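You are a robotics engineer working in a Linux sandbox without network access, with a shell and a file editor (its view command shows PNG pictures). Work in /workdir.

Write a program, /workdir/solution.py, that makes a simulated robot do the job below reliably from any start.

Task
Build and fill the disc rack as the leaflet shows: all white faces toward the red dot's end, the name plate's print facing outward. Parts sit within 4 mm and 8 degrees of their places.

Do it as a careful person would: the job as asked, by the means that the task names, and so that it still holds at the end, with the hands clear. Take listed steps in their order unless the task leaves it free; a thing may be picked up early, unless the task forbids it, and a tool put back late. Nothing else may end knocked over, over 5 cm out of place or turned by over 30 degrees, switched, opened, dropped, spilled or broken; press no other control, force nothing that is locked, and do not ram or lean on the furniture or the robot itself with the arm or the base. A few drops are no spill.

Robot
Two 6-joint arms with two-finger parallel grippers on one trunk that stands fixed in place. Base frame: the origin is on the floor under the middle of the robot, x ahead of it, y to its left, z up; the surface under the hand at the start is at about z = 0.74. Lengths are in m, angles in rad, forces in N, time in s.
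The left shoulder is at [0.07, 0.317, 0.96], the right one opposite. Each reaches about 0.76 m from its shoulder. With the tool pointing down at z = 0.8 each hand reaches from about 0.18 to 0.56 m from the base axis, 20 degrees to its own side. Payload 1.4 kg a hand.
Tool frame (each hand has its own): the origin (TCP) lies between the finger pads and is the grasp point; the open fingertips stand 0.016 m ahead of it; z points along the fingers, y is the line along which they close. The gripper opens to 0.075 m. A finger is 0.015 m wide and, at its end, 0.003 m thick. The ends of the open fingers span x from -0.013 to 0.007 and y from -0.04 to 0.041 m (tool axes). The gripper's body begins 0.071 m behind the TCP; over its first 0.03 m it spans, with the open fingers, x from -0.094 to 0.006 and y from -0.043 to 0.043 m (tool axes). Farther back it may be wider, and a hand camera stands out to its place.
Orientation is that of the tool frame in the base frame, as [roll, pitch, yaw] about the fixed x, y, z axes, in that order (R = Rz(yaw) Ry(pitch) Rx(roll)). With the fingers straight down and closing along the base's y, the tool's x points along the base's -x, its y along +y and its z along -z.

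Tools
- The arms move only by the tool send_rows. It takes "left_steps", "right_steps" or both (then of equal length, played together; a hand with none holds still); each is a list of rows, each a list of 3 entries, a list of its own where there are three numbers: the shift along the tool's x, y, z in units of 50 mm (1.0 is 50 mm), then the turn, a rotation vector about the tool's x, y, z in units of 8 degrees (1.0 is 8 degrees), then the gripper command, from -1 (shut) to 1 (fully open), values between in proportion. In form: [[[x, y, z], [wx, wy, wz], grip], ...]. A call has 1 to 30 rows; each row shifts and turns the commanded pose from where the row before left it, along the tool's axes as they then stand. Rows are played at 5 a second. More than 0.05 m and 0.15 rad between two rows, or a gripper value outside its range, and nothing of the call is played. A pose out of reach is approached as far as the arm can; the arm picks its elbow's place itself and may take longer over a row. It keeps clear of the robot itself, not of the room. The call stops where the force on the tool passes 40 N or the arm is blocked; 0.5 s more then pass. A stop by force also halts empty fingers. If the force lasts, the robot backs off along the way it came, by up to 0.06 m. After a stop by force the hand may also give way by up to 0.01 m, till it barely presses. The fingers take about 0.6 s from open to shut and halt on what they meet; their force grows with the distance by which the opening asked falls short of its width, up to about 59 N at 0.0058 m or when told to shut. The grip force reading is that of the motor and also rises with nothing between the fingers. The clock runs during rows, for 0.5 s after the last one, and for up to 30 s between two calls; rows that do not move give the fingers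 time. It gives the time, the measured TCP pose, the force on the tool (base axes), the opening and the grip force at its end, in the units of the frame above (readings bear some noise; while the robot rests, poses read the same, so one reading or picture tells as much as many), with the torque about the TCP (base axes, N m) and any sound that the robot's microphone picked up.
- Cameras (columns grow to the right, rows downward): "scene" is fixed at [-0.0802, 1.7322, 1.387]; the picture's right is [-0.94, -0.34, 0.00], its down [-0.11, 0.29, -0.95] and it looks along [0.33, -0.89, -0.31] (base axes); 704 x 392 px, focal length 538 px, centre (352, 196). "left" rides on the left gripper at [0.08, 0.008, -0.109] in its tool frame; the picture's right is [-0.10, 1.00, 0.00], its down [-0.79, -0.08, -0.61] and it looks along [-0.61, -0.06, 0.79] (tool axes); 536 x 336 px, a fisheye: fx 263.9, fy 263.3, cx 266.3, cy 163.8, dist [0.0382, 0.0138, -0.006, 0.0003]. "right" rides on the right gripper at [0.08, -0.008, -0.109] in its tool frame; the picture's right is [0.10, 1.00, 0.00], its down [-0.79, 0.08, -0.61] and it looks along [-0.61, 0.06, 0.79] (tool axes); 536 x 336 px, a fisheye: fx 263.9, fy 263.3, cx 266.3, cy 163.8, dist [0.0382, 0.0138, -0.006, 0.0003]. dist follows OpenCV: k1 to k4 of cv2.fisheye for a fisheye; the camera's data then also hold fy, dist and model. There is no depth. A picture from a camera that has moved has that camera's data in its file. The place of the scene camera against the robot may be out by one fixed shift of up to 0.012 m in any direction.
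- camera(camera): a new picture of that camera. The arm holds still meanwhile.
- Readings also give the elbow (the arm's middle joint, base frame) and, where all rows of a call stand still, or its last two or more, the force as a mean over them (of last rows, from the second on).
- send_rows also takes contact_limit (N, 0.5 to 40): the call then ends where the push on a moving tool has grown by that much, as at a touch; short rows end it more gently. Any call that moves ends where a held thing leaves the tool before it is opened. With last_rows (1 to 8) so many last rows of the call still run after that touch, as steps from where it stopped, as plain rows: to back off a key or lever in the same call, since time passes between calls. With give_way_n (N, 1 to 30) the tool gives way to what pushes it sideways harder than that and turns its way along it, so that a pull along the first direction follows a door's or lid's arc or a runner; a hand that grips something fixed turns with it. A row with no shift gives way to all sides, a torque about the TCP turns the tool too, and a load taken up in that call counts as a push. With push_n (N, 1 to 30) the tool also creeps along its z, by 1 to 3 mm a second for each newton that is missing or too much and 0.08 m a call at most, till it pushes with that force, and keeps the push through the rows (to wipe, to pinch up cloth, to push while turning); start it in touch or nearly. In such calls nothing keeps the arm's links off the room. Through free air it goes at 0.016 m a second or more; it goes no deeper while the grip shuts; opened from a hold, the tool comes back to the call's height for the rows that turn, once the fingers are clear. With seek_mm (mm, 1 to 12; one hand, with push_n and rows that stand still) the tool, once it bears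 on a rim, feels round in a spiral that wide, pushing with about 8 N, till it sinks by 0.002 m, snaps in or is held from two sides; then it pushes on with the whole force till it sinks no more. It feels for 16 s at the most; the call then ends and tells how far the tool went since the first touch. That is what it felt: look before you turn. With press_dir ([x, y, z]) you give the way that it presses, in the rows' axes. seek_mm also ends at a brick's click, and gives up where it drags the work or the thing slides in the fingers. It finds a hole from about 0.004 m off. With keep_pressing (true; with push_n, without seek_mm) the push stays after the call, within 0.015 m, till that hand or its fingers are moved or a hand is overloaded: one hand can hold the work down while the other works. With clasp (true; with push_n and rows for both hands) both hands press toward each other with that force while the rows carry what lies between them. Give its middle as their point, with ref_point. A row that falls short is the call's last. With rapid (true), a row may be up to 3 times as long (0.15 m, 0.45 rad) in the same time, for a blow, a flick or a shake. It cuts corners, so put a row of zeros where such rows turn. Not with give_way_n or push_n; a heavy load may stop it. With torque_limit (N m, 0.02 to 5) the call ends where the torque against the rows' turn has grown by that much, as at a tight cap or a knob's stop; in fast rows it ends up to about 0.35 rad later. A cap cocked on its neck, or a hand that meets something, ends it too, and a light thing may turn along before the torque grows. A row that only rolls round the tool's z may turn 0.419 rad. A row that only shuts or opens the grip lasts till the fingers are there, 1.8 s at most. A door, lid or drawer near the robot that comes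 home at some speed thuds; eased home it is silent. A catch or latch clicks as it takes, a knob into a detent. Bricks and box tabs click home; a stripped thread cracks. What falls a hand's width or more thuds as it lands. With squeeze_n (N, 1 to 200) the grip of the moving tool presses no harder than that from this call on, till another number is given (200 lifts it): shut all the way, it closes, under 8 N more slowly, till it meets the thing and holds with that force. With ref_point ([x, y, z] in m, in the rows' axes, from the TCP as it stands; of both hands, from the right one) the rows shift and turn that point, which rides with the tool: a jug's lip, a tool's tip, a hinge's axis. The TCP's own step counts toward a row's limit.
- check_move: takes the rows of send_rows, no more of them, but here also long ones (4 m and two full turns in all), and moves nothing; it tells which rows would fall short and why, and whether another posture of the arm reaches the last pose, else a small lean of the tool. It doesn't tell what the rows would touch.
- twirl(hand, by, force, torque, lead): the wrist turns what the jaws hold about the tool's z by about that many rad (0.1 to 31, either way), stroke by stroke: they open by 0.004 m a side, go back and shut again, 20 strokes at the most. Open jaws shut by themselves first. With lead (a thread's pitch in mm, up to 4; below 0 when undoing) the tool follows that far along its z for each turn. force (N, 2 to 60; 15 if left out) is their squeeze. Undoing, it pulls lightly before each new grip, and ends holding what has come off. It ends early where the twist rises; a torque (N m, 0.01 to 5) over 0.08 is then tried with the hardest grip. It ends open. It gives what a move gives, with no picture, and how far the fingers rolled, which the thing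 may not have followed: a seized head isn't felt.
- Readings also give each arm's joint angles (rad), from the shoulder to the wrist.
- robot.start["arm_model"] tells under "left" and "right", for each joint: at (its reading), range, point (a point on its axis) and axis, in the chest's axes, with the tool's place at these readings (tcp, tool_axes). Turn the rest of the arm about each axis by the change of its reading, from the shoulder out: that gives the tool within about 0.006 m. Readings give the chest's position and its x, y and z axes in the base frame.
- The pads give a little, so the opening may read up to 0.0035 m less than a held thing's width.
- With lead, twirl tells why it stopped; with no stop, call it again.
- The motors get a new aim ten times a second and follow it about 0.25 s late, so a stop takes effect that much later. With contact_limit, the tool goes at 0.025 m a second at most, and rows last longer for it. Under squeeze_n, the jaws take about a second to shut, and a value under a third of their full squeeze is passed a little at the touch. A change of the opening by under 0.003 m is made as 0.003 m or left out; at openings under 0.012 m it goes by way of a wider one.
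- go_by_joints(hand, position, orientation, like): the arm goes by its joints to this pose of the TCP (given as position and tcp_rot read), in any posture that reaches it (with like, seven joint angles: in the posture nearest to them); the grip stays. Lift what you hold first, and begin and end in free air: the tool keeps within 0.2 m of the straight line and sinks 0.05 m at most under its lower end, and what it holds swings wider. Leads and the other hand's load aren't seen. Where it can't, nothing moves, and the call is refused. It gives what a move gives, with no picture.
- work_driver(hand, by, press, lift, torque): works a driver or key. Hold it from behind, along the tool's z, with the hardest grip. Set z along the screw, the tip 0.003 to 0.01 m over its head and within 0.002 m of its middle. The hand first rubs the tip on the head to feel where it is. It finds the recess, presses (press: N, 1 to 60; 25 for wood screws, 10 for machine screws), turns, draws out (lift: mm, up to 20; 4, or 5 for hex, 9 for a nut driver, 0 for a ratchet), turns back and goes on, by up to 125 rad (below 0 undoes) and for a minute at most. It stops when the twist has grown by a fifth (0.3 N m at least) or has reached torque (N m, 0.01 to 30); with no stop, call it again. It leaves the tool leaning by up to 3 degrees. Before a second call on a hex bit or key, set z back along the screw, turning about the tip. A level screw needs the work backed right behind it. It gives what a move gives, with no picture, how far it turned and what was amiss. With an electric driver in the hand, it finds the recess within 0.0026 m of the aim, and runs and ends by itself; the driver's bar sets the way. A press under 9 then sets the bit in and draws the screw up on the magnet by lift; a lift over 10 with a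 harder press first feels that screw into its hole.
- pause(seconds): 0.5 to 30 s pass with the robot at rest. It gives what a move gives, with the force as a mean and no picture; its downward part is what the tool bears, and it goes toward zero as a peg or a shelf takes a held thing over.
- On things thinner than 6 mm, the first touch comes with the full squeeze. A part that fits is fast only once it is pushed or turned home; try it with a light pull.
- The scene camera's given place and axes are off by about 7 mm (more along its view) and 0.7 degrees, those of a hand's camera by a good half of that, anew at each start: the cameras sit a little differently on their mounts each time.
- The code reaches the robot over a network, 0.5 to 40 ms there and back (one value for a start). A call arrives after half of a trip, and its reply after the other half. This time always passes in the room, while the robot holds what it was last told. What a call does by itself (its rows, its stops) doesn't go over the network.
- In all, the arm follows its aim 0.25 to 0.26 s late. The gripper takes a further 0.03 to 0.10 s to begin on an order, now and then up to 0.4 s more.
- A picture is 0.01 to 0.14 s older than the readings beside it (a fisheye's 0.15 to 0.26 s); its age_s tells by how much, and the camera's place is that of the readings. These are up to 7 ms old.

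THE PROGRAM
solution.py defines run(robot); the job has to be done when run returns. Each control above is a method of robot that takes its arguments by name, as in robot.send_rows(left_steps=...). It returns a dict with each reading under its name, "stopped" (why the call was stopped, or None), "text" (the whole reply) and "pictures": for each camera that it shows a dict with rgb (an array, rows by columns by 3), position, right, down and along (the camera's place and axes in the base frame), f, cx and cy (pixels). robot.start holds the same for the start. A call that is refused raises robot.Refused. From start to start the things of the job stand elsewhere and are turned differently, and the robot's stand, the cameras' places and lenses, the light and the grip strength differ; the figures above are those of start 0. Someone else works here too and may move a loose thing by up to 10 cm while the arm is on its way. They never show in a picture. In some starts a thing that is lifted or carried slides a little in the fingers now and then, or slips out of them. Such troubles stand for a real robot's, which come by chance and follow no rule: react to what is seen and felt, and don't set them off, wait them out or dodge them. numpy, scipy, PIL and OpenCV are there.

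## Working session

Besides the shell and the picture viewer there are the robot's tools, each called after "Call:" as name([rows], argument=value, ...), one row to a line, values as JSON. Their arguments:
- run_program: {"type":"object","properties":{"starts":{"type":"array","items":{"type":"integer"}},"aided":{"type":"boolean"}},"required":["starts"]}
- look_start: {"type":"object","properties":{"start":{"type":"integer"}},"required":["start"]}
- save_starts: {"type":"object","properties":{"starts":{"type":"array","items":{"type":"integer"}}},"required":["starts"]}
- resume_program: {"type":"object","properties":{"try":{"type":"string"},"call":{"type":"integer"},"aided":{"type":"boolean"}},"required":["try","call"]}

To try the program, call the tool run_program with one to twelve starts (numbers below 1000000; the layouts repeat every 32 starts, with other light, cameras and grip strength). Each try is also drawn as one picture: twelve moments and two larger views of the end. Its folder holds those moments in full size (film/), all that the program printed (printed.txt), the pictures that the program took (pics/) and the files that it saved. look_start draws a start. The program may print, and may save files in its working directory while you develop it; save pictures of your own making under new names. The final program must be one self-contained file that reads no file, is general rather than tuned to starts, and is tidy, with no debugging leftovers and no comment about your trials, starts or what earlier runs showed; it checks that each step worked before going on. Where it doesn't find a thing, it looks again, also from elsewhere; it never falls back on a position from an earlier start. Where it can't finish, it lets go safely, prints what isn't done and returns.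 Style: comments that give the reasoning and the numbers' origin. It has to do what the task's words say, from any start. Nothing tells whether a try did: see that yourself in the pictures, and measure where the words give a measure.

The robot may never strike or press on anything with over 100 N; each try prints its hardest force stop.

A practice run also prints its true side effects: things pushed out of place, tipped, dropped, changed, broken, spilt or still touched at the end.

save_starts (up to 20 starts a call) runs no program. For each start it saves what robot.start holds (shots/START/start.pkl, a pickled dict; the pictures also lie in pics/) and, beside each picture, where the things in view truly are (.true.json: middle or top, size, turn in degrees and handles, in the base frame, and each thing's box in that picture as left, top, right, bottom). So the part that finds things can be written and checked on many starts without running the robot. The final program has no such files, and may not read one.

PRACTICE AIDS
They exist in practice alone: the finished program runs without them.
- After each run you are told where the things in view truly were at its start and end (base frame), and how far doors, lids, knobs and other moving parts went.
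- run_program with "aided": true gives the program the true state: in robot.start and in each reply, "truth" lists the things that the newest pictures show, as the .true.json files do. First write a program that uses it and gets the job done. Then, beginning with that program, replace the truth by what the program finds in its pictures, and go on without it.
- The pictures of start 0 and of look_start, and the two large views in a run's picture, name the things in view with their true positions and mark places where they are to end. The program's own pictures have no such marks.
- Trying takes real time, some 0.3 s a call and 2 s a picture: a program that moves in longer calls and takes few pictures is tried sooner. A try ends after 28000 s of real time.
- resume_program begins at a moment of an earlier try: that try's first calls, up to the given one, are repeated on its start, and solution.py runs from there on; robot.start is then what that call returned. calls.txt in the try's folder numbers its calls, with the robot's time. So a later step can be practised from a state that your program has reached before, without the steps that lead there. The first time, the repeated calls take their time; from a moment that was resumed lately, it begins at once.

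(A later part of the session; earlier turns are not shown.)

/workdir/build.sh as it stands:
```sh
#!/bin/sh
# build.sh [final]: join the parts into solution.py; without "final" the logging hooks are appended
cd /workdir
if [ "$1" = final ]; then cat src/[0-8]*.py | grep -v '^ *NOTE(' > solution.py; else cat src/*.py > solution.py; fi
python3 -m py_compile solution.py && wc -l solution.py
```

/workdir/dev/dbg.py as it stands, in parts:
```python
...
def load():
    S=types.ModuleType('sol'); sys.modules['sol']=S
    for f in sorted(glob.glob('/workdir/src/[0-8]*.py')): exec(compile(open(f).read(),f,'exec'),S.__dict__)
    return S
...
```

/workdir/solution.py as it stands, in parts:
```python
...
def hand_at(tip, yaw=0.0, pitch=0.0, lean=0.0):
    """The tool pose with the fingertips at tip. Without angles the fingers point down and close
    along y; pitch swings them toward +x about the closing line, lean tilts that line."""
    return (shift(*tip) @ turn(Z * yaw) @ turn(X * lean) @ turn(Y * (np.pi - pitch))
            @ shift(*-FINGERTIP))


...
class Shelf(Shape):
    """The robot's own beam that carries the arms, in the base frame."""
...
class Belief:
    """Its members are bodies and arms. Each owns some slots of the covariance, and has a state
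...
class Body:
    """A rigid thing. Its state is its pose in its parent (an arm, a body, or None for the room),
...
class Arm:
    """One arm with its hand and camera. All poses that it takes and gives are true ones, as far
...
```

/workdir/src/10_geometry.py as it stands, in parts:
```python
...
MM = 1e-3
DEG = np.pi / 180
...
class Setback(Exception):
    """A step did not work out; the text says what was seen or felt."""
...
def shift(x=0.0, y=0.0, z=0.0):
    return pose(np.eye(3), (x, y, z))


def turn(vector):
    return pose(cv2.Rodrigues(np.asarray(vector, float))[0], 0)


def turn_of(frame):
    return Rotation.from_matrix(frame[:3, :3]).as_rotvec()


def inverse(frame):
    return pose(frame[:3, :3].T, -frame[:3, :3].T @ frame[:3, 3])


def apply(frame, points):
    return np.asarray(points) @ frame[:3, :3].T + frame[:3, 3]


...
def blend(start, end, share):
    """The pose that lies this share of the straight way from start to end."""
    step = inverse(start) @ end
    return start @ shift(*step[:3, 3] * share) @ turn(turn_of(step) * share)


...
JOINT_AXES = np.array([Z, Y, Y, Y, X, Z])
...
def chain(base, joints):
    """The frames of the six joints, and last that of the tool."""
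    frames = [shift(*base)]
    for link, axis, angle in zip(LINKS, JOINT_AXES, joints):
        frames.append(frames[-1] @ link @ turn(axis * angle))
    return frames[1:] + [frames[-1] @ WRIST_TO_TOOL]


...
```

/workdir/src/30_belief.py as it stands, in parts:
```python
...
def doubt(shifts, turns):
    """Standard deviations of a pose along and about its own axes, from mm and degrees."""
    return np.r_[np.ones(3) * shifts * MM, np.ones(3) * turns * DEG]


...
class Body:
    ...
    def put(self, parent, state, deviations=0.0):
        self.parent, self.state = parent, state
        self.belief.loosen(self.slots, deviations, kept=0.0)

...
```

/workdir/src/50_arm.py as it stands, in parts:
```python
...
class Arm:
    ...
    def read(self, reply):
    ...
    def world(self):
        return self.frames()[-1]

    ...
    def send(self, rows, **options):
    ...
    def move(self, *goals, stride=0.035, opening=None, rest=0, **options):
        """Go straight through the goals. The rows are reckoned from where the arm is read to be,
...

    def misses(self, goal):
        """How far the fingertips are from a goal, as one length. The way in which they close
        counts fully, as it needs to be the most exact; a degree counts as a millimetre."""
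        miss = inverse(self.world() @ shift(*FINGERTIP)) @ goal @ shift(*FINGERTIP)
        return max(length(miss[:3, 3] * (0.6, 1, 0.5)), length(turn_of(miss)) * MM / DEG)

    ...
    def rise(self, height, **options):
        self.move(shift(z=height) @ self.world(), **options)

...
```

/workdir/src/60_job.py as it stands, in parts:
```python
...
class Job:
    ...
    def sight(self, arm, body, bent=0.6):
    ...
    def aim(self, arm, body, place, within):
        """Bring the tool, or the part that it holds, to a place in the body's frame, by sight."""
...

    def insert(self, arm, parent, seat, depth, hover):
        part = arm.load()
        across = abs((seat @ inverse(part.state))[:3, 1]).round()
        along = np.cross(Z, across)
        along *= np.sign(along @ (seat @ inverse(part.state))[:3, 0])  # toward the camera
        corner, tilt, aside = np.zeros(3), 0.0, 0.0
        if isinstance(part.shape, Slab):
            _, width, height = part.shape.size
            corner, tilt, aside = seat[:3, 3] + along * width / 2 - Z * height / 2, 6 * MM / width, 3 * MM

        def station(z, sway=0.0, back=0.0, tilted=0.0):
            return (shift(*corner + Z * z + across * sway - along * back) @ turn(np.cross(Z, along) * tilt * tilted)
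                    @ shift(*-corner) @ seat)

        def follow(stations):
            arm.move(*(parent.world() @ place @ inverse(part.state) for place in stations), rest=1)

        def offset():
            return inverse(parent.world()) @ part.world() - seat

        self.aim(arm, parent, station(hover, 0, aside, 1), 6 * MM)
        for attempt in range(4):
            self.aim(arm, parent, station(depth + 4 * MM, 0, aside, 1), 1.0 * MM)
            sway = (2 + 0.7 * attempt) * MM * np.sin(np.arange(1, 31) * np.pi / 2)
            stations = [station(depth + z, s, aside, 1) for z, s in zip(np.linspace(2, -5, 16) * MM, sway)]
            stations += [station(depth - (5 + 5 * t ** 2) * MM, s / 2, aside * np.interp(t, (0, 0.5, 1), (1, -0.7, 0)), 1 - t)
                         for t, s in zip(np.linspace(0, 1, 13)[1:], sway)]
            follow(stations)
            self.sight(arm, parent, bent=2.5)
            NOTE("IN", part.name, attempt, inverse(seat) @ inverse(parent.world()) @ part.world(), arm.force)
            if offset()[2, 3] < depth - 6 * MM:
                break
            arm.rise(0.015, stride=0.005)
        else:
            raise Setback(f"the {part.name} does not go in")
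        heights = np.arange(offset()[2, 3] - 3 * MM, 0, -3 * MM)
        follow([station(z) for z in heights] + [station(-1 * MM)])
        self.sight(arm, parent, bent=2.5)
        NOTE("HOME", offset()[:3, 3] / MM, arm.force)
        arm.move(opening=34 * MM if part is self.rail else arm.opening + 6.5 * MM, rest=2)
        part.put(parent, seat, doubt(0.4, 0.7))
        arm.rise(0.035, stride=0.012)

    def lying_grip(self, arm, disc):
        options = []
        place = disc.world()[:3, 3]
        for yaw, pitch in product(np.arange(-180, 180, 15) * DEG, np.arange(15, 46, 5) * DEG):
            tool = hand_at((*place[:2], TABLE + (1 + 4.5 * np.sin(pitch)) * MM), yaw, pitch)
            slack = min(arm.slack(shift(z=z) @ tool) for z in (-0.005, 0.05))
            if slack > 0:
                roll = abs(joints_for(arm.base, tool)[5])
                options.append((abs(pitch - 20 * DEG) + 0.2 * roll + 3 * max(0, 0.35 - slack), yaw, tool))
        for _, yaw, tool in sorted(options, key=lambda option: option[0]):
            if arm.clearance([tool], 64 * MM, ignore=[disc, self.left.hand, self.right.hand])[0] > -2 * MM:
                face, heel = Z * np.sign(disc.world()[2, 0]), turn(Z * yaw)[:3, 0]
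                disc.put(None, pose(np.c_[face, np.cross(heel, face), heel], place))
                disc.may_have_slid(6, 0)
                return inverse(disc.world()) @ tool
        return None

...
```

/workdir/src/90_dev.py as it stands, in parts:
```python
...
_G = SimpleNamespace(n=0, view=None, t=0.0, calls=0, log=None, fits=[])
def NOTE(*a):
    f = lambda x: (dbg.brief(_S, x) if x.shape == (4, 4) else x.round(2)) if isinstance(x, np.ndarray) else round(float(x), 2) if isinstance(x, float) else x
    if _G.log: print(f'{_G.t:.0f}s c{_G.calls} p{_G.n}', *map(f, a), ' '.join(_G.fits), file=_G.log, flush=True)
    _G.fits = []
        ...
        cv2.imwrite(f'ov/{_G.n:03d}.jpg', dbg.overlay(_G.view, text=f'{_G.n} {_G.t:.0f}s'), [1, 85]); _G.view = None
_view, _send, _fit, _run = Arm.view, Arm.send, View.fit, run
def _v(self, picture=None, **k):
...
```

View /workdir/v/m.png

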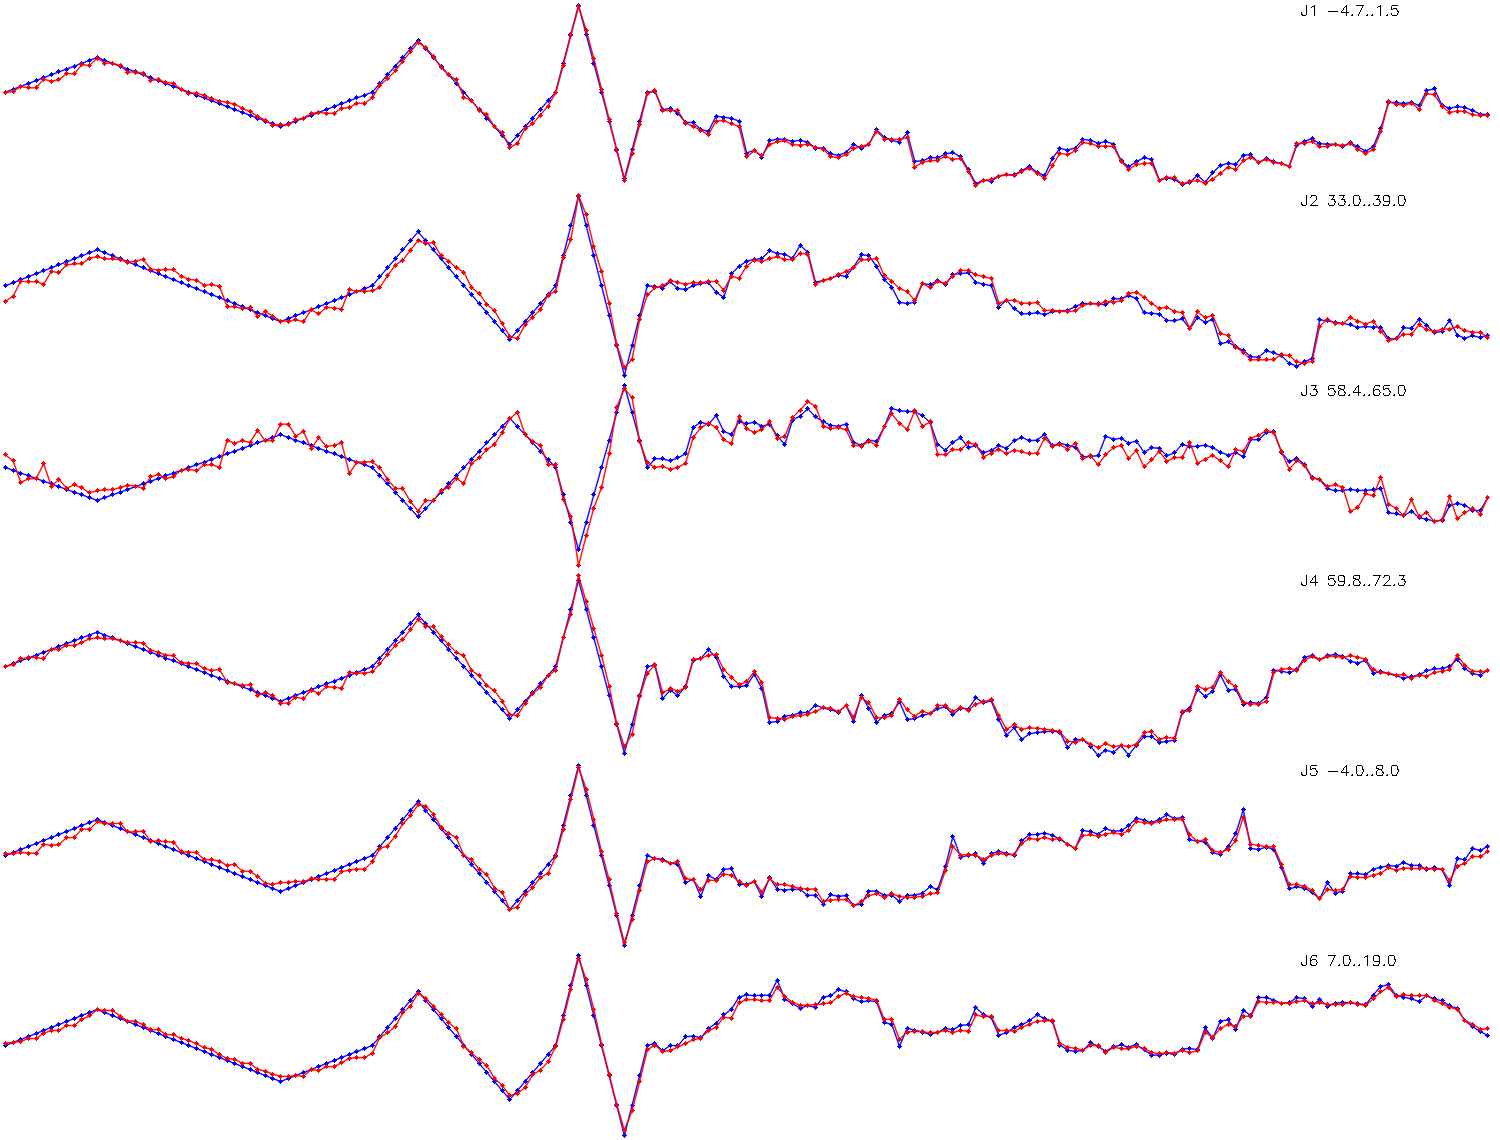

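```bash
cd /workdir && cat > exp/f2.py <<'EOF'
import sys; sys.path.insert(0,'dev')
from dbg import *
S=load(); from sol import *
L=pickle.load(open('runs/012_start1/fric.pkl','rb')); base=np.array([.06,.3,.96])
np.set_printoptions(precision=2,linewidth=200,sign=' ',floatmode='fixed')
def tau(l):
    F=np.array(chain(base,l[3])); ax=np.einsum('nij,nj->ni',F[:6,:3,:3],JOINT_AXES)
    return np.cross(ax,F[6,:3,3]-F[:6,:3,3])@l[4]['left_force']+ax@l[4]['left_ft_torque']
for i in list(range(1,30))+list(range(49,60)):
    l,p=L[i],L[i-1]
    e=(np.array(l[4]['left_position'])-chain(base,l[0])[-1][:3,3])*1e3
    print(i,'%+.1f'%((l[0]-p[0])[0]/DEG),'dq',(l[3]-p[3])/DEG,'err',e.round(1),'tau',-tau(l)[:4])
EOF
python3 exp/f2.py
```

```text
1 +0.1 dq [ 0.04  0.17 -0.22  0.16 -0.01  0.05] err [-1.00 -0.30  1.70] tau [-0.11 -1.01 -2.21 -1.63]
2 +0.1 dq [ 0.17  0.50 -0.79  0.38  0.11  0.06] err [ 1.10  0.40  2.00] tau [-0.10 -1.40 -2.54 -1.73]
3 +0.1 dq [-0.04 -0.01  0.14  0.09 -0.06  0.19] err [ 0.50  0.00  1.80] tau [ 0.72  0.10 -0.31 -0.36]
4 +0.1 dq [ 0.00  0.00  0.00  0.00  0.00  0.00] err [ 1.00 -0.40  2.10] tau [ 0.02  0.26 -0.19 -0.34]
5 +0.1 dq [ 0.30 -0.08  0.55 -0.10  0.60  0.36] err [-0.70  0.20  0.50] tau [ 0.27  0.48  0.98  0.70]
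6 +0.1 dq [-0.07  0.42 -0.83  0.67 -0.08  0.17] err [ 0.50 -0.40  1.30] tau [ 0.08  0.38  0.40  0.18]
7 +0.1 dq [ 0.05 -0.04  0.25 -0.02  0.07  0.00] err [-0.20 -0.50  0.80] tau [ 0.12  0.52  0.62  0.30]
8 +0.1 dq [ 0.22  0.26 -0.32  0.29  0.45  0.34] err [ 0.30 -0.20  0.60] tau [ 0.63 -0.30 -0.91 -0.73]
9 +0.1 dq [-0.02  0.03  0.12 -0.03  0.02 -0.01] err [ 0.30 -0.70  0.20] tau [ 0.14  0.66  0.61  0.23]
10 +0.1 dq [ 0.32  0.01 -0.10  0.23  0.55  0.43] err [ 0.30  0.10  0.80] tau [ 0.30  0.40  0.14 -0.09]
11 +0.1 dq [-0.02  0.18 -0.19  0.25 -0.01  0.21] err [ 0.40 -0.20  0.60] tau [-0.04 -0.71 -2.53 -2.12]
12 +0.1 dq [ 0.26  0.06  0.08  0.06  0.49  0.43] err [ 0.30  0.30  0.20] tau [ 0.34 -0.67 -2.00 -1.58]
13 -0.1 dq [-0.18 -0.08  0.04 -0.05 -0.11 -0.07] err [-0.10 -0.40  0.20] tau [-0.39 -0.40 -1.22 -1.00]
14 -0.1 dq [ 0.00  0.00  0.00  0.00  0.00  0.00] err [-0.50 -0.10 -0.10] tau [ 0.23 -0.32 -0.87 -0.66]
15 -0.1 dq [-0.09 -0.03  0.07 -0.10  0.03 -0.37] err [-0.90 -0.80 -0.50] tau [-0.55 -0.04 -0.50 -0.48]
16 -0.1 dq [-0.21 -0.08  0.09 -0.17 -0.59 -0.33] err [-1.10 -0.70 -0.70] tau [-0.31 -0.08  0.93  0.98]
17 -0.1 dq [ 0.00  0.02 -0.04  0.02  0.00  0.00] err [-1.40 -0.30 -1.00] tau [-0.03 -0.51 -0.46 -0.19]
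18 -0.1 dq [-0.04  0.08 -0.07 -0.04  0.06 -0.27] err [-1.40 -0.70 -1.60] tau [-0.20  0.31  1.40  1.24]
19 -0.1 dq [-0.24 -0.33  0.41 -0.49 -0.68 -0.31] err [-1.50 -0.40 -1.20] tau [-0.17  0.61  2.06  1.67]
20 -0.1 dq [ 0.01 -0.04  0.09 -0.17  0.03  0.00] err [-1.60 -0.10 -1.70] tau [-0.08 -0.87 -0.86 -0.36]
21 -0.1 dq [-0.09  0.02 -0.15 -0.18 -0.07 -0.33] err [-0.70 -0.50 -1.40] tau [-0.05  1.00  2.43  1.83]
22 -0.1 dq [-0.03 -0.02  0.07 -0.06 -0.01 -0.03] err [-1.20 -0.30 -2.00] tau [ 0.14 -0.57 -0.39 -0.06]
23 -0.1 dq [-0.22 -0.20  0.24 -0.49 -0.66 -0.24] err [-0.50  0.00 -1.80] tau [ 0.03  0.55  1.91  1.57]
24 -0.1 dq [-0.13 -0.11  0.03 -0.03 -0.01 -0.13] err [-0.90 -0.70 -1.40] tau [-0.31 -0.60 -0.23  0.09]
25 -0.1 dq [ 0.01 -0.03 -0.05 -0.04 -0.03 -0.22] err [-0.90 -0.30 -1.30] tau [ 0.14  0.20  1.56  1.45]
26 -0.1 dq [-0.09 -0.17  0.21 -0.32 -0.48 -0.26] err [-0.80  0.50 -1.30] tau [ 0.55  0.30  2.15  2.00]
27 -0.1 dq [-0.10  0.02  0.01 -0.14 -0.00 -0.11] err [-0.80 -0.00 -1.70] tau [ 0.37 -0.72 -0.45 -0.03]
28 -0.1 dq [-0.09 -0.05 -0.09  0.08 -0.09 -0.36] err [-1.10 -0.30 -1.30] tau [-0.24 -0.83 -0.50 -0.00]
29 -0.1 dq [-0.05 -0.68  0.98 -0.88 -0.29 -0.24] err [-1.80  0.30 -0.90] tau [-0.08  0.26  1.43  1.29]
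49 +0.3 dq [ 0.43  0.11 -0.22  0.57  0.90  1.05] err [ 0.60 -0.20  1.50] tau [ 0.02 -0.53 -1.21 -0.91]
50 +0.3 dq [ 0.23  0.39 -0.42  0.65  0.16  0.32] err [ 0.90  0.30  1.30] tau [ 0.49  0.11 -0.23 -0.28]
51 +0.3 dq [ 0.27  0.35 -0.34  0.61  0.65  0.41] err [ 0.90 -0.20  1.10] tau [-0.01  0.32  0.28  0.06]
52 +0.3 dq [ 0.34  0.17 -0.02  0.42  0.81  0.92] err [ 0.50 -0.30  0.80] tau [-0.08 -0.90 -2.16 -1.65]
53 +0.3 dq [ 0.32  0.34 -0.46  0.69  0.55  0.46] err [ 0.80 -0.10  1.10] tau [ 0.57  0.48  0.39  0.13]
54 +0.3 dq [ 0.33  0.31 -0.36  0.70  0.74  0.87] err [ 0.70 -0.10  1.30] tau [ 0.14  0.82  0.98  0.51]
55 -0.3 dq [-0.17 -0.08  0.39 -0.47 -0.10 -0.35] err [-0.50 -0.40 -0.80] tau [-0.18  1.15  2.21  1.50]
56 -0.3 dq [-0.31  0.01 -0.01 -0.04 -0.54 -0.53] err [-1.70 -0.60 -1.70] tau [-0.39 -0.85 -0.59 -0.10]
57 -0.3 dq [-0.38 -0.43  0.38 -0.67 -0.88 -0.53] err [-1.60 -0.30 -1.10] tau [ 0.14  0.37  1.62  1.38]
58 -0.3 dq [-0.26 -0.17  0.10 -0.56 -0.40 -0.57] err [-0.90 -0.60 -1.20] tau [-0.29  0.08  1.20  1.12]
59 -0.3 dq [-0.17 -0.23  0.34 -0.54 -0.29 -0.41] err [-1.50 -0.30 -1.90] tau [-0.22 -0.94 -0.69 -0.18]
```

```bash
cd /workdir && head -5 runs/011_start1/calls.txt | cut -c1-200; sed -n 83,88p runs/011_start1/calls.txt | cut -c1-150; nproc; python3 - <<'EOF'
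import re
p='/workdir/src/60_job.py'; s=open(p).read()
a=s.index("    def insert(self"); b=s.index("    def lying_grip")
new='''    def insert(self, arm, parent, seat, depth, hover):
        part = arm.load()
        across = abs((seat @ inverse(part.state))[:3, 1]).round()
        along = np.cross(Z, across)
        along *= np.sign(along @ (seat @ inverse(part.state))[:3, 0])  # toward the camera
        corner, tilt, aside = np.zeros(3), 0.0, 0.0
        if isinstance(part.shape, Slab):
            _, width, height = part.shape.size
            corner, tilt, aside = seat[:3, 3] + along * width / 2 - Z * height / 2, 4.5 * MM / width, 3 * MM

        def station(z, sway=0.0, back=0.0, tilted=0.0):
            return (shift(*corner + Z * z + across * sway - along * back) @ turn(np.cross(Z, along) * tilt * tilted)
                    @ shift(*-corner) @ seat)

        def follow(name, *stations):
            arm.glide(*(parent.world() @ place @ inverse(part.state) for place in stations))
            self.sight(arm, parent, bent=2.5)
            lead = apply(inverse(parent.world()) @ part.world() @ inverse(seat), corner) - corner
            NOTE(name, part.name, np.array([lead @ across, -lead @ along, lead[2] - depth]) / MM, turn_of(inverse(seat) @ inverse(parent.world()) @ part.world()) / DEG, arm.force)
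            return lead[2] - depth

        self.aim(arm, parent, station(hover, 0, aside, 1), 6 * MM)
        for attempt in range(6):
            self.aim(arm, parent, station(depth + 4 * MM, 0, aside, 1), 1.0 * MM)
            here = inverse(parent.world()) @ part.world()
            sway = (1.3 + 0.3 * attempt) * MM * np.sin(np.arange(1, 31) * np.pi / 2)
            stations = [station(depth + z, s, aside, 1) for z, s in zip(np.linspace(1, -6, 12) * MM, sway)]
            low = follow("A", here, *stations)
            if aside and low < -2.5 * MM:
                low = follow("B", *[station(depth - (6 + 2 * t) * MM, 0, aside - 8 * t * MM, 1) for t in np.linspace(0, 1, 5)],
                             station(depth - 11 * MM, 0, -4 * MM, 1))
            if low < -(6 if aside else 3.5) * MM:
                break
            arm.rise(0.012, stride=0.005)
        else:
            raise Setback(f"the {part.name} does not go in")
        first = station(depth - 11 * MM, 0, -4 * MM, 1) if aside else stations[-1]
        middle = station(depth - 13 * MM)
        follow("C", *[blend(first, middle, t) for t in np.linspace(0, 1, 4)], *[blend(middle, station(-2 * MM), t) for t in (0.25, 0.5, 0.75, 1)])
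        arm.move(opening=34 * MM if part is self.rail else arm.opening + 6.5 * MM, rest=2)
        part.put(parent, seat, doubt(0.4, 0.7))
        arm.rise(0.035, stride=0.012)

'''
s=s[:a]+new+s[b:]; open(p,'w').write(s)
p='/workdir/src/50_arm.py'; s=open(p).read()
s=s.replace('''    def misses(self, goal):''','''    def glide(self, *poses):
        """Play the steps between these poses, one a row, wherever the arm has got to."""
        return self.send([inverse(a) @ b for a, b in zip(poses, poses[1:])] + [shift()])

    def misses(self, goal):''')
open(p,'w').write(s)
p='/workdir/src/90_dev.py'; s=open(p).read()
s=s.replace("_view, _send,","_init = Job.__init__\ndef _i(self, robot):\n    _G.job = self; _init(self, robot); self.belief.job = self\nJob.__init__ = _i\n_view, _send,")
open(p,'w').write(s)
EOF
./build.sh && python3 dev/dry.py 1 16 17 3
```

```text
1 1.4 s send_rows
2 4.9 s send_rows
3 5.8 s send_rows
4 5.8 s camera
5 10.1 s send_rows
83 98.8 s send_rows
84 100.1 s send_rows
85 103.2 s send_rows
86 104.2 s send_rows
87 104.2 s camera
88 105.7 s send_rows
2
1179 solution.py
1 320s 95 pictures, cpu 2 
16 326s 95 pictures, cpu 2 
17 190s 58 pictures, cpu 1    self.take(self.right, disc, self.lying_grip(self.right, disc), 44 * MM, 64 * MM, 35 * MM)
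    ~~~~~~~~~^^^^^^^^^^^^^^^^^^^^^^^^^^^^^^^^^^^^^^^^^^^^^^^^^^^^^^^^^^^^^^^^^^^^^^^^^^^^^^^^
  File "/workdir/src/60_job.py", line 118, in take
    self.aim(arm, part, shift(*up * hover) @ grip, (opening - width) / 4)
                        ~~~~~~~~~~~~~~~~~~~^~~~~~
ValueError: matmul: Input operand 1 does not have enough dimensions (has 0, gufunc core with signature (n?,k),(k,m?)->(n?,m?) requires 1)

3 329s 95 pictures, cpu 2 
```

Call:
run_program(starts=[1,16,3])

```text
start 1: the program ran to its end; ended at 144 s after 137 calls; force stops 0; side effects: rack divider is still touched; picture: runs/013_start1/film.png
truly, at the start (base frame, m): rack plinth middle [0.491, 0.236, 0.761], turned -102.0 degrees; rack rail middle [0.28, 0.29, 0.764], turned -37.0 degrees; divider middle [0.4, 0.546, 0.767], turned -79.0 degrees; divider middle [0.407, 0.511, 0.767], turned -79.0 degrees; divider middle [0.414, 0.475, 0.767], turned -79.0 degrees; divider middle [0.421, 0.44, 0.767], turned -79.0 degrees; divider middle [0.465, 0.559, 0.767], turned -79.0 degrees; divider middle [0.472, 0.523, 0.767], turned -79.0 degrees; divider middle [0.479, 0.488, 0.767], turned -79.0 degrees; name plate middle [0.528, 0.516, 0.761], turned -79.0 degrees; show disc middle [0.257, -0.067, 0.745], turned -118.0 degrees; show disc middle [0.245, 0.012, 0.745], turned -105.0 degrees; show disc middle [0.597, -0.099, 0.745], turned 31.0 degrees; show disc middle [0.398, 0.021, 0.745], turned -97.0 degrees; show disc middle [0.498, -0.046, 0.745], turned -79.0 degrees; show disc middle [0.491, -0.188, 0.745], turned -24.0 degrees
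truly, at the end (base frame, m): rack plinth middle [0.491, 0.236, 0.761], turned -102.0 degrees; rack rail middle [0.508, 0.232, 0.792], turned -102.0 degrees; divider middle [0.52, 0.289, 0.795], turned -101.0 degrees; divider middle [0.511, 0.269, 0.815], turned -101.0 degrees; divider middle [0.414, 0.475, 0.767], turned -79.0 degrees; divider middle [0.421, 0.44, 0.767], turned -79.0 degrees; divider middle [0.465, 0.559, 0.767], turned -79.0 degrees; divider middle [0.472, 0.523, 0.767], turned -79.0 degrees; divider middle [0.479, 0.488, 0.767], turned -79.0 degrees; name plate middle [0.528, 0.516, 0.761], turned -79.0 degrees; show disc middle [0.257, -0.067, 0.745], turned -118.0 degrees; show disc middle [0.245, 0.012, 0.745], turned -105.0 degrees; show disc middle [0.597, -0.099, 0.745], turned 31.0 degrees; show disc middle [0.398, 0.021, 0.745], turned -97.0 degrees; show disc middle [0.498, -0.046, 0.745], turned -79.0 degrees; show disc middle [0.491, -0.188, 0.745], turned -24.0 degrees
<run_path>.Setback: the divider 2 does not go in
robot 144s, real 181s, cpu 14s, 49 pictures

start 16: the program ran to its end; ended at 210 s after 188 calls; force stops 0; side effects: rack divider is still touched; picture: runs/013_start16/film.png
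truly, at the start (base frame, m): rack plinth middle [0.493, 0.187, 0.761], turned -104.0 degrees; rack rail middle [0.295, 0.197, 0.764], turned 118.0 degrees; divider middle [0.323, 0.502, 0.767], turned -79.0 degrees; divider middle [0.33, 0.467, 0.767], turned -79.0 degrees; divider middle [0.337, 0.432, 0.767], turned -79.0 degrees; divider middle [0.343, 0.396, 0.767], turned -79.0 degrees; divider middle [0.388, 0.515, 0.767], turned -79.0 degrees; divider middle [0.395, 0.479, 0.767], turned -79.0 degrees; divider middle [0.401, 0.444, 0.767], turned -79.0 degrees; name plate middle [0.451, 0.472, 0.761], turned -79.0 degrees; show disc middle [0.465, -0.233, 0.745], turned -78.0 degrees; show disc middle [0.391, -0.113, 0.745], turned -84.0 degrees; show disc middle [0.299, -0.212, 0.745], turned 0.0 degrees; show disc middle [0.491, -0.012, 0.745], turned -106.0 degrees; show disc middle [0.536, -0.125, 0.745], turned -89.0 degrees; show disc middle [0.275, 0.005, 0.745], turned -35.0 degrees
truly, at the end (base frame, m): rack plinth middle [0.493, 0.187, 0.761], turned -104.0 degrees; rack rail middle [0.509, 0.183, 0.792], turned 76.0 degrees; divider middle [0.524, 0.239, 0.795], turned -104.0 degrees; divider middle [0.519, 0.22, 0.795], turned -104.0 degrees; divider middle [0.511, 0.2, 0.815], turned -105.0 degrees; divider middle [0.343, 0.396, 0.767], turned -79.0 degrees; divider middle [0.388, 0.515, 0.767], turned -79.0 degrees; divider middle [0.395, 0.479, 0.767], turned -79.0 degrees; divider middle [0.401, 0.444, 0.767], turned -79.0 degrees; name plate middle [0.451, 0.472, 0.761], turned -79.0 degrees; show disc middle [0.465, -0.233, 0.745], turned -78.0 degrees; show disc middle [0.391, -0.113, 0.745], turned -84.0 degrees; show disc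 middle [0.299, -0.212, 0.745], turned 0.0 degrees; show disc middle [0.491, -0.012, 0.745], turned -106.0 degrees; show disc middle [0.536, -0.125, 0.745], turned -89.0 degrees; show disc middle [0.275, 0.005, 0.745], turned -35.0 degrees
<run_path>.Setback: the divider 3 does not go in
robot 210s, real 258s, cpu 18s, 64 pictures

start 3: the program ran to its end; ended at 180 s after 176 calls; force stops 0; side effects: rack divider is still touched; picture: runs/013_start3/film.png
truly, at the start (base frame, m): rack plinth middle [0.566, 0.237, 0.761], turned -101.0 degrees; rack rail middle [0.346, 0.27, 0.764], turned -66.0 degrees; divider middle [0.357, 0.556, 0.767], turned -96.0 degrees; divider middle [0.353, 0.52, 0.767], turned -96.0 degrees; divider middle [0.349, 0.485, 0.767], turned -96.0 degrees; divider middle [0.345, 0.449, 0.767], turned -96.0 degrees; divider middle [0.422, 0.549, 0.767], turned -96.0 degrees; divider middle [0.418, 0.513, 0.767], turned -96.0 degrees; divider middle [0.414, 0.477, 0.767], turned -96.0 degrees; name plate middle [0.47, 0.489, 0.761], turned -96.0 degrees; show disc middle [0.289, 0.062, 0.745], turned 155.0 degrees; show disc middle [0.392, 0.073, 0.745], turned -84.0 degrees; show disc middle [0.284, -0.109, 0.745], turned 81.0 degrees; show disc middle [0.467, 0.02, 0.745], turned -92.0 degrees; show disc middle [0.494, -0.053, 0.745], turned -110.0 degrees; show disc middle [0.391, -0.235, 0.745], turned -93.0 degrees
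truly, at the end (base frame, m): rack plinth middle [0.566, 0.237, 0.761], turned -101.0 degrees; rack rail middle [0.583, 0.234, 0.792], turned -101.0 degrees; divider middle [0.594, 0.292, 0.795], turned -100.0 degrees; divider middle [0.588, 0.273, 0.812], turned -100.0 degrees; divider middle [0.349, 0.485, 0.767], turned -96.0 degrees; divider middle [0.345, 0.449, 0.767], turned -96.0 degrees; divider middle [0.422, 0.549, 0.767], turned -96.0 degrees; divider middle [0.418, 0.513, 0.767], turned -96.0 degrees; divider middle [0.414, 0.477, 0.767], turned -96.0 degrees; name plate middle [0.47, 0.489, 0.761], turned -96.0 degrees; show disc middle [0.289, 0.062, 0.745], turned 155.0 degrees; show disc middle [0.392, 0.073, 0.745], turned -84.0 degrees; show disc middle [0.284, -0.109, 0.745], turned 81.0 degrees; show disc middle [0.467, 0.02, 0.745], turned -92.0 degrees; show disc middle [0.494, -0.053, 0.745], turned -110.0 degrees; show disc middle [0.391, -0.235, 0.745], turned -93.0 degrees
<run_path>.Setback: the divider 2 does not go in
robot 180s, real 226s, cpu 16s, 59 pictures
```

```bash
cd /workdir && for s in 1 16 3; do echo == $s; grep -E ' (A|B|C) |STOP' runs/013_start$s/log.txt | sed 's/  */ /g' | cut -c1-130; done
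```

```text
== 1
39s c35 p14 A rail [-1.62 1.1 -0.95] [-0.46 -0.06 0.24] [-1.6 0.8 0.2] pli:0.88 rai:0.87
47s c43 p17 A rail [-0.22 -0.11 -5.56] [-0.22 -0.16 -0.12] [-2.4 1.4 -0.7] pli:0.87 rai:0.89
49s c45 p18 C rail [ -0.22 0.02 -13.96] [-0.16 -0.08 -0.17] [-5.6 1.5 0.8] pli:0.89 rai:0.89
72s c65 p24 A divider 1 [-0.23 2.52 -5.36] [ 9.11 -0.27 0.3 ] [-4.2 0. 1. ] pli:0.86 div:0.62
74s c67 p25 B divider 1 [-0.21 2.91 -9.81] [10.59 -0.23 0.11] [-0.3 -0.1 2.6] pli:0.86 div:0.80
76s c69 p26 C divider 1 [ -0.14 2.36 -19.66] [ 1.97 -0.47 0.2 ] [ 5.4 -0.6 9.4] pli:0.85 div:0.53
102s c94 p33 A divider 2 [ 1.01 2.81 -2.24] [ 9.06 -0.22 0.15] [ 2.4 -0.4 5.1] pli:0.83 div:0.56
108s c101 p36 A divider 2 [ 0.11 4.27 -2.42] [ 8.86 0.06 -0.37] [ 0.4 -0.3 0.9] pli:0.84 div:0.64
117s c110 p39 A divider 2 [-2.42 3.85 -2.58] [ 9.06 -0.17 0.46] [-5.3 -0.1 4.8] pli:0.83 div:0.62
119s c112 p40 B divider 2 [-2.27 4.98 -3.33] [10.53 -0.12 0.51] [ 4. -0.7 11. ] pli:0.85 div:0.68
126s c119 p43 A divider 2 [ 0.92 0.65 -1.63] [ 7.63 0.12 -0.39] [ 3.5 -0.4 7.8] pli:0.85 div:0.60
131s c124 p45 A divider 2 [-1.71 3.54 -2.48] [9.3 0.1 0.54] [-6.1 1. 2.1] pli:0.83 div:0.67
141s c134 p48 A divider 2 [ 1.12 3.83 -2.79] [ 9. -0.28 -0.35] [ 4.6 -0.9 2.3] pli:0.83 div:0.57
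142s c136 p49 B divider 2 [ 1.23 5.05 -3.49] [10.6 -0.2 -0.32] [ 5.3 -0.5 8.6] pli:0.83 div:0.78
== 16
30s c21 p9 A rail [-0.74 -0.36 -6.64] [-0.02 -0.02 0.01] [ 6.2 -1.8 -1.3] pli:0.70 rai:0.87
32s c23 p10 C rail [ -0.81 -0.31 -14.04] [-0.15 -0.01 -0. ] [ 0.7 -0.2 0.9] pli:0.72 rai:0.86
58s c45 p17 A divider 1 [-0.26 2.98 -4.6 ] [7.15 0.18 0.31] [-3.3 0.5 3.8] pli:0.85 div:0.60
60s c47 p18 B divider 1 [-0.22 3.2 -5.55] [8.8 0.33 0.39] [ 4.1 -0.4 9.8] pli:0.85 div:0.70
66s c53 p20 A divider 1 [-0.26 1.89 -3.61] [ 6.75 -0.14 -0.07] [-0.3 -0.9 1.2] pli:0.86 div:0.65
68s c55 p21 B divider 1 [-0.3 1.94 -5.88] [ 8.84 0.07 -0.18] [-1.3 -0.2 7.2] pli:0.85 div:0.67
76s c62 p23 A divider 1 [ 0.02 1.91 -3.95] [ 7.45 -0.27 0.32] [1.4 0.4 1.9] pli:0.85 div:0.67
78s c64 p24 B divider 1 [-0.12 2.83 -5.28] [10.24 0. 0.22] [ 2.9 -0.5 10. ] pli:0.86 div:0.76
89s c75 p27 A divider 1 [ 0.74 3.56 -2.88] [ 8.6 0.01 -0.26] [ 1.6 -1. 2.3] pli:0.86 div:0.74
91s c77 p28 B divider 1 [ 0.38 4.94 -3.72] [10.66 0.2 -0.32] [ 4.6 -0.9 7.4] pli:0.86 div:0.78
100s c87 p31 A divider 1 [-0.78 3.97 -3.11] [ 9.31 -0.01 0.1 ] [-3.2 0.2 0.5] pli:0.85 div:0.75
102s c89 p32 B divider 1 [-0.23 2.08 -7. ] [10.47 0.12 0.02] [-1.1 0.4 2.2] pli:0.85 div:0.68
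105s c91 p33 C divider 1 [ -0.07 0.35 -17.69] [1.09 0.05 0.18] [1. 0.3 5.4] pli:0.83 div:0.62
128s c111 p39 A divider 2 [ 0.94 2.45 -2.66] [ 7.88 -0.13 -0.1 ] [-4. 2.1 4.2] pli:0.83 div:0.66
130s c113 p40 B divider 2 [ 1. 2. -3.82] [ 7.02 -0.11 -0.2 ] [ 3.3 -0.3 11.6] pli:0.81 div:0.77
141s c124 p43 A divider 2 [-0.7 1.66 -3.75] [ 8.35 -0.02 -0.28] [-4.1 0.4 1.6] pli:0.81 div:0.76
143s c126 p44 B divider 2 [-0.32 1.1 -7.27] [ 9.92 -0.01 -0.41] [-1.5 0.6 1.1] pli:0.83 div:0.58
145s c128 p45 C divider 2 [ -0.37 0.33 -17.62] [ 0.36 -0.64 -0.58] [ 7.1 -1.2 8.8] pli:0.78 div:0.00
167s c146 p50 A divider 3 [-0.19 1.89 -3.3 ] [ 6.53 0.49 -0.01] [ 1.4 -0.9 2.4] pli:0.80 div:0.74
169s c148 p51 B divider 3 [-0.23 3.05 -4.96] [ 9.2 0.7 -0.02] [ 4.5 -0.6 6.9] pli:0.79 div:0.79
183s c163 p55 A divider 3 [-0.37 1.09 -2.04] [ 6.8 0.33 -0.21] [-3.9 1.4 0.1] pli:0.80 div:0.76
189s c168 p57 A divider 3 [-0.11 7.46 0.57] [ 9.62 -0.44 0.45] [-2.9 1.4 4.4] pli:0.78 div:0.78
195s c174 p59 A divider 3 [-0.15 6.97 -0.96] [10. 0.44 -0.25] [0.7 0. 9.9] pli:0.79 div:0.76
202s c180 p61 A divider 3 [-0.24 8.64 -0.31] [ 9.27 -0.24 0.52] [ 1.2 -0.4 10.9] pli:0.79 div:0.67
209s c187 p64 A divider 3 [1.17 7.82 0.98] [ 9.73 -0.08 -0.39] [-5.3 1.3 5. ] pli:0.80 div:0.75
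== 3
28s c22 p10 A rail [ 1.57 -0.26 -0.61] [ 0.16 0.14 -0.43] [-9.6 1.1 7. ] pli:0.89 rai:0.90
39s c35 p14 A rail [-1.07 1.94 -1.15] [-0.38 -0.28 -0.22] [-4.6 0.6 0. ] pli:0.89 rai:0.87
50s c46 p17 A rail [-0.47 -0.09 -3.89] [-0.07 -0.07 -0.07] [ 3.9 -0.2 -0.7] pli:0.90 rai:0.90
52s c48 p18 C rail [ -0.47 -0.37 -13.34] [ 0.24 -0.04 -0.09] [ 3.6 -1.1 -0.9] pli:0.93 rai:0.92
79s c73 p25 A divider 1 [ 1.49 1.7 -2.11] [ 7.21 -0.29 -0.1 ] [-3.3 0.3 2.4] pli:0.88 div:0.90
88s c82 p28 A divider 1 [-0.42 0.76 -7.46] [ 7.77 0.22 -0.29] [-6. -0.4 0.8] pli:0.88 div:0.87
90s c84 p29 B divider 1 [-0.52 1.45 -9.46] [ 9.23 0.53 -0.42] [ 0.6 -1.5 2.3] pli:0.87 div:0.84
92s c86 p30 C divider 1 [ -0.49 0.15 -17.97] [-0.23 -0.16 -0.39] [ 4.4 -0.5 10.1] pli:0.86 div:0.91
120s c113 p38 A divider 2 [ 0.91 4.79 -2.94] [ 8.83 -0.19 0.14] [-5.6 -0.2 2.5] pli:0.85 div:0.88
122s c115 p39 B divider 2 [ 0.95 5.65 -3.5 ] [10.28 -0.16 0.13] [-4. 0.3 8.1] pli:0.85 div:0.90
131s c124 p42 A divider 2 [ 1.11 4.57 -2.3 ] [ 8.82 -0.05 0.19] [-3.3 0.4 1.3] pli:0.86 div:0.83
142s c137 p46 A divider 2 [-1.95 4.52 -2.72] [9.18 0.03 0.28] [2.3 0.7 0.9] pli:0.86 div:0.83
144s c139 p47 B divider 2 [-1.97 5.37 -3.31] [10.65 0.11 0.3 ] [ 3.5 -0.7 4.4] pli:0.86 div:0.86
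152s c147 p50 A divider 2 [ 1.62 4.48 -2.81] [ 8.68 0.09 -0.45] [ 1.1 -0.4 4.4] pli:0.87 div:0.82
154s c149 p51 B divider 2 [ 1.57 5.84 -3.53] [10.38 0.28 -0.49] [ 3.1 -1. 7.4] pli:0.86 div:0.87
169s c166 p56 A divider 2 [-0.05 3.87 -2.05] [ 8.86 -0.04 0.11] [-7.5 0.4 0.8] pli:0.85 div:0.85
176s c173 p58 A divider 2 [-0.33 2.7 -2.51] [6.59 0.27 0.07] [-1.1 -0.2 4.9] pli:0.85 div:0.77
178s c175 p59 B divider 2 [-0.48 1.25 -2.65] [ 7.17 0.65 -0.07] [ 4.5 -0.3 9.6] pli:0.84 div:0.80
```

```bash
cd /workdir && cat > exp/fric.py <<'EOF'
import pickle
def run(robot):
    b=Belief(); arm=Arm(robot,b,'left'); Body(b,"shelf",Shelf()).put(None,shift())
    cmd=arm.reading.copy(); log=[]
    def go(T,n=1,rest=0):
        nonlocal cmd
        st=[blend(cmd,T,k/n) for k in range(n+1)]
        r=arm.send([inverse(a)@c for a,c in zip(st,st[1:])]+[shift()]*rest); cmd=T
        log.append((T.copy(),n,rest,arm.reading.copy(),arm.force))
    arm.asked_opening=.01
    rng=np.random.default_rng(0)
    for T0 in (hand_at((.5,.25,.88),-.2,.2),):
        go(T0,24,2)
        for k in range(330):
            off=(cmd-T0)[:3,3]/MM
            d=np.r_[rng.normal(size=2)*rng.choice([0,.5,1.2]),rng.choice([0,-1,-1,-2,-4]) if off[2]>-7 else 8]
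            if k%10==0: d[:2]-=.5*off[:2]
            go(shift(*d*MM)@cmd,int(rng.choice([1,4])),int(rng.choice([0,2])))
    pickle.dump(log,open('fric.pkl','wb'))
EOF
cat src/[1-5]*.py exp/fric.py > solution.py
```

```text
(no output)
```

Call:
run_program(starts=[1])

```text
start 1: the program ran to its end; ended at 411 s after 331 calls; force stops 0; side effects: none; picture: runs/014_start1/film.png
truly, at the start (base frame, m): rack plinth middle [0.491, 0.236, 0.761], turned -102.0 degrees; rack rail middle [0.28, 0.29, 0.764], turned -37.0 degrees; divider middle [0.4, 0.546, 0.767], turned -79.0 degrees; divider middle [0.407, 0.511, 0.767], turned -79.0 degrees; divider middle [0.414, 0.475, 0.767], turned -79.0 degrees; divider middle [0.421, 0.44, 0.767], turned -79.0 degrees; divider middle [0.465, 0.559, 0.767], turned -79.0 degrees; divider middle [0.472, 0.523, 0.767], turned -79.0 degrees; divider middle [0.479, 0.488, 0.767], turned -79.0 degrees; name plate middle [0.528, 0.516, 0.761], turned -79.0 degrees; show disc middle [0.257, -0.067, 0.745], turned -118.0 degrees; show disc middle [0.245, 0.012, 0.745], turned -105.0 degrees; show disc middle [0.597, -0.099, 0.745], turned 31.0 degrees; show disc middle [0.398, 0.021, 0.745], turned -97.0 degrees; show disc middle [0.498, -0.046, 0.745], turned -79.0 degrees; show disc middle [0.491, -0.188, 0.745], turned -24.0 degrees
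truly, at the end (base frame, m): rack plinth middle [0.491, 0.236, 0.761], turned -102.0 degrees; rack rail middle [0.28, 0.29, 0.764], turned -37.0 degrees; divider middle [0.4, 0.546, 0.767], turned -79.0 degrees; divider middle [0.407, 0.511, 0.767], turned -79.0 degrees; divider middle [0.414, 0.475, 0.767], turned -79.0 degrees; divider middle [0.421, 0.44, 0.767], turned -79.0 degrees; divider middle [0.465, 0.559, 0.767], turned -79.0 degrees; divider middle [0.472, 0.523, 0.767], turned -79.0 degrees; divider middle [0.479, 0.488, 0.767], turned -79.0 degrees; name plate middle [0.528, 0.516, 0.761], turned -79.0 degrees; show disc middle [0.257, -0.067, 0.745], turned -118.0 degrees; show disc middle [0.245, 0.012, 0.745], turned -105.0 degrees; show disc middle [0.597, -0.099, 0.745], turned 31.0 degrees; show disc middle [0.398, 0.021, 0.745], turned -97.0 degrees; show disc middle [0.498, -0.046, 0.745], turned -79.0 degrees; show disc middle [0.491, -0.188, 0.745], turned -24.0 degrees
```

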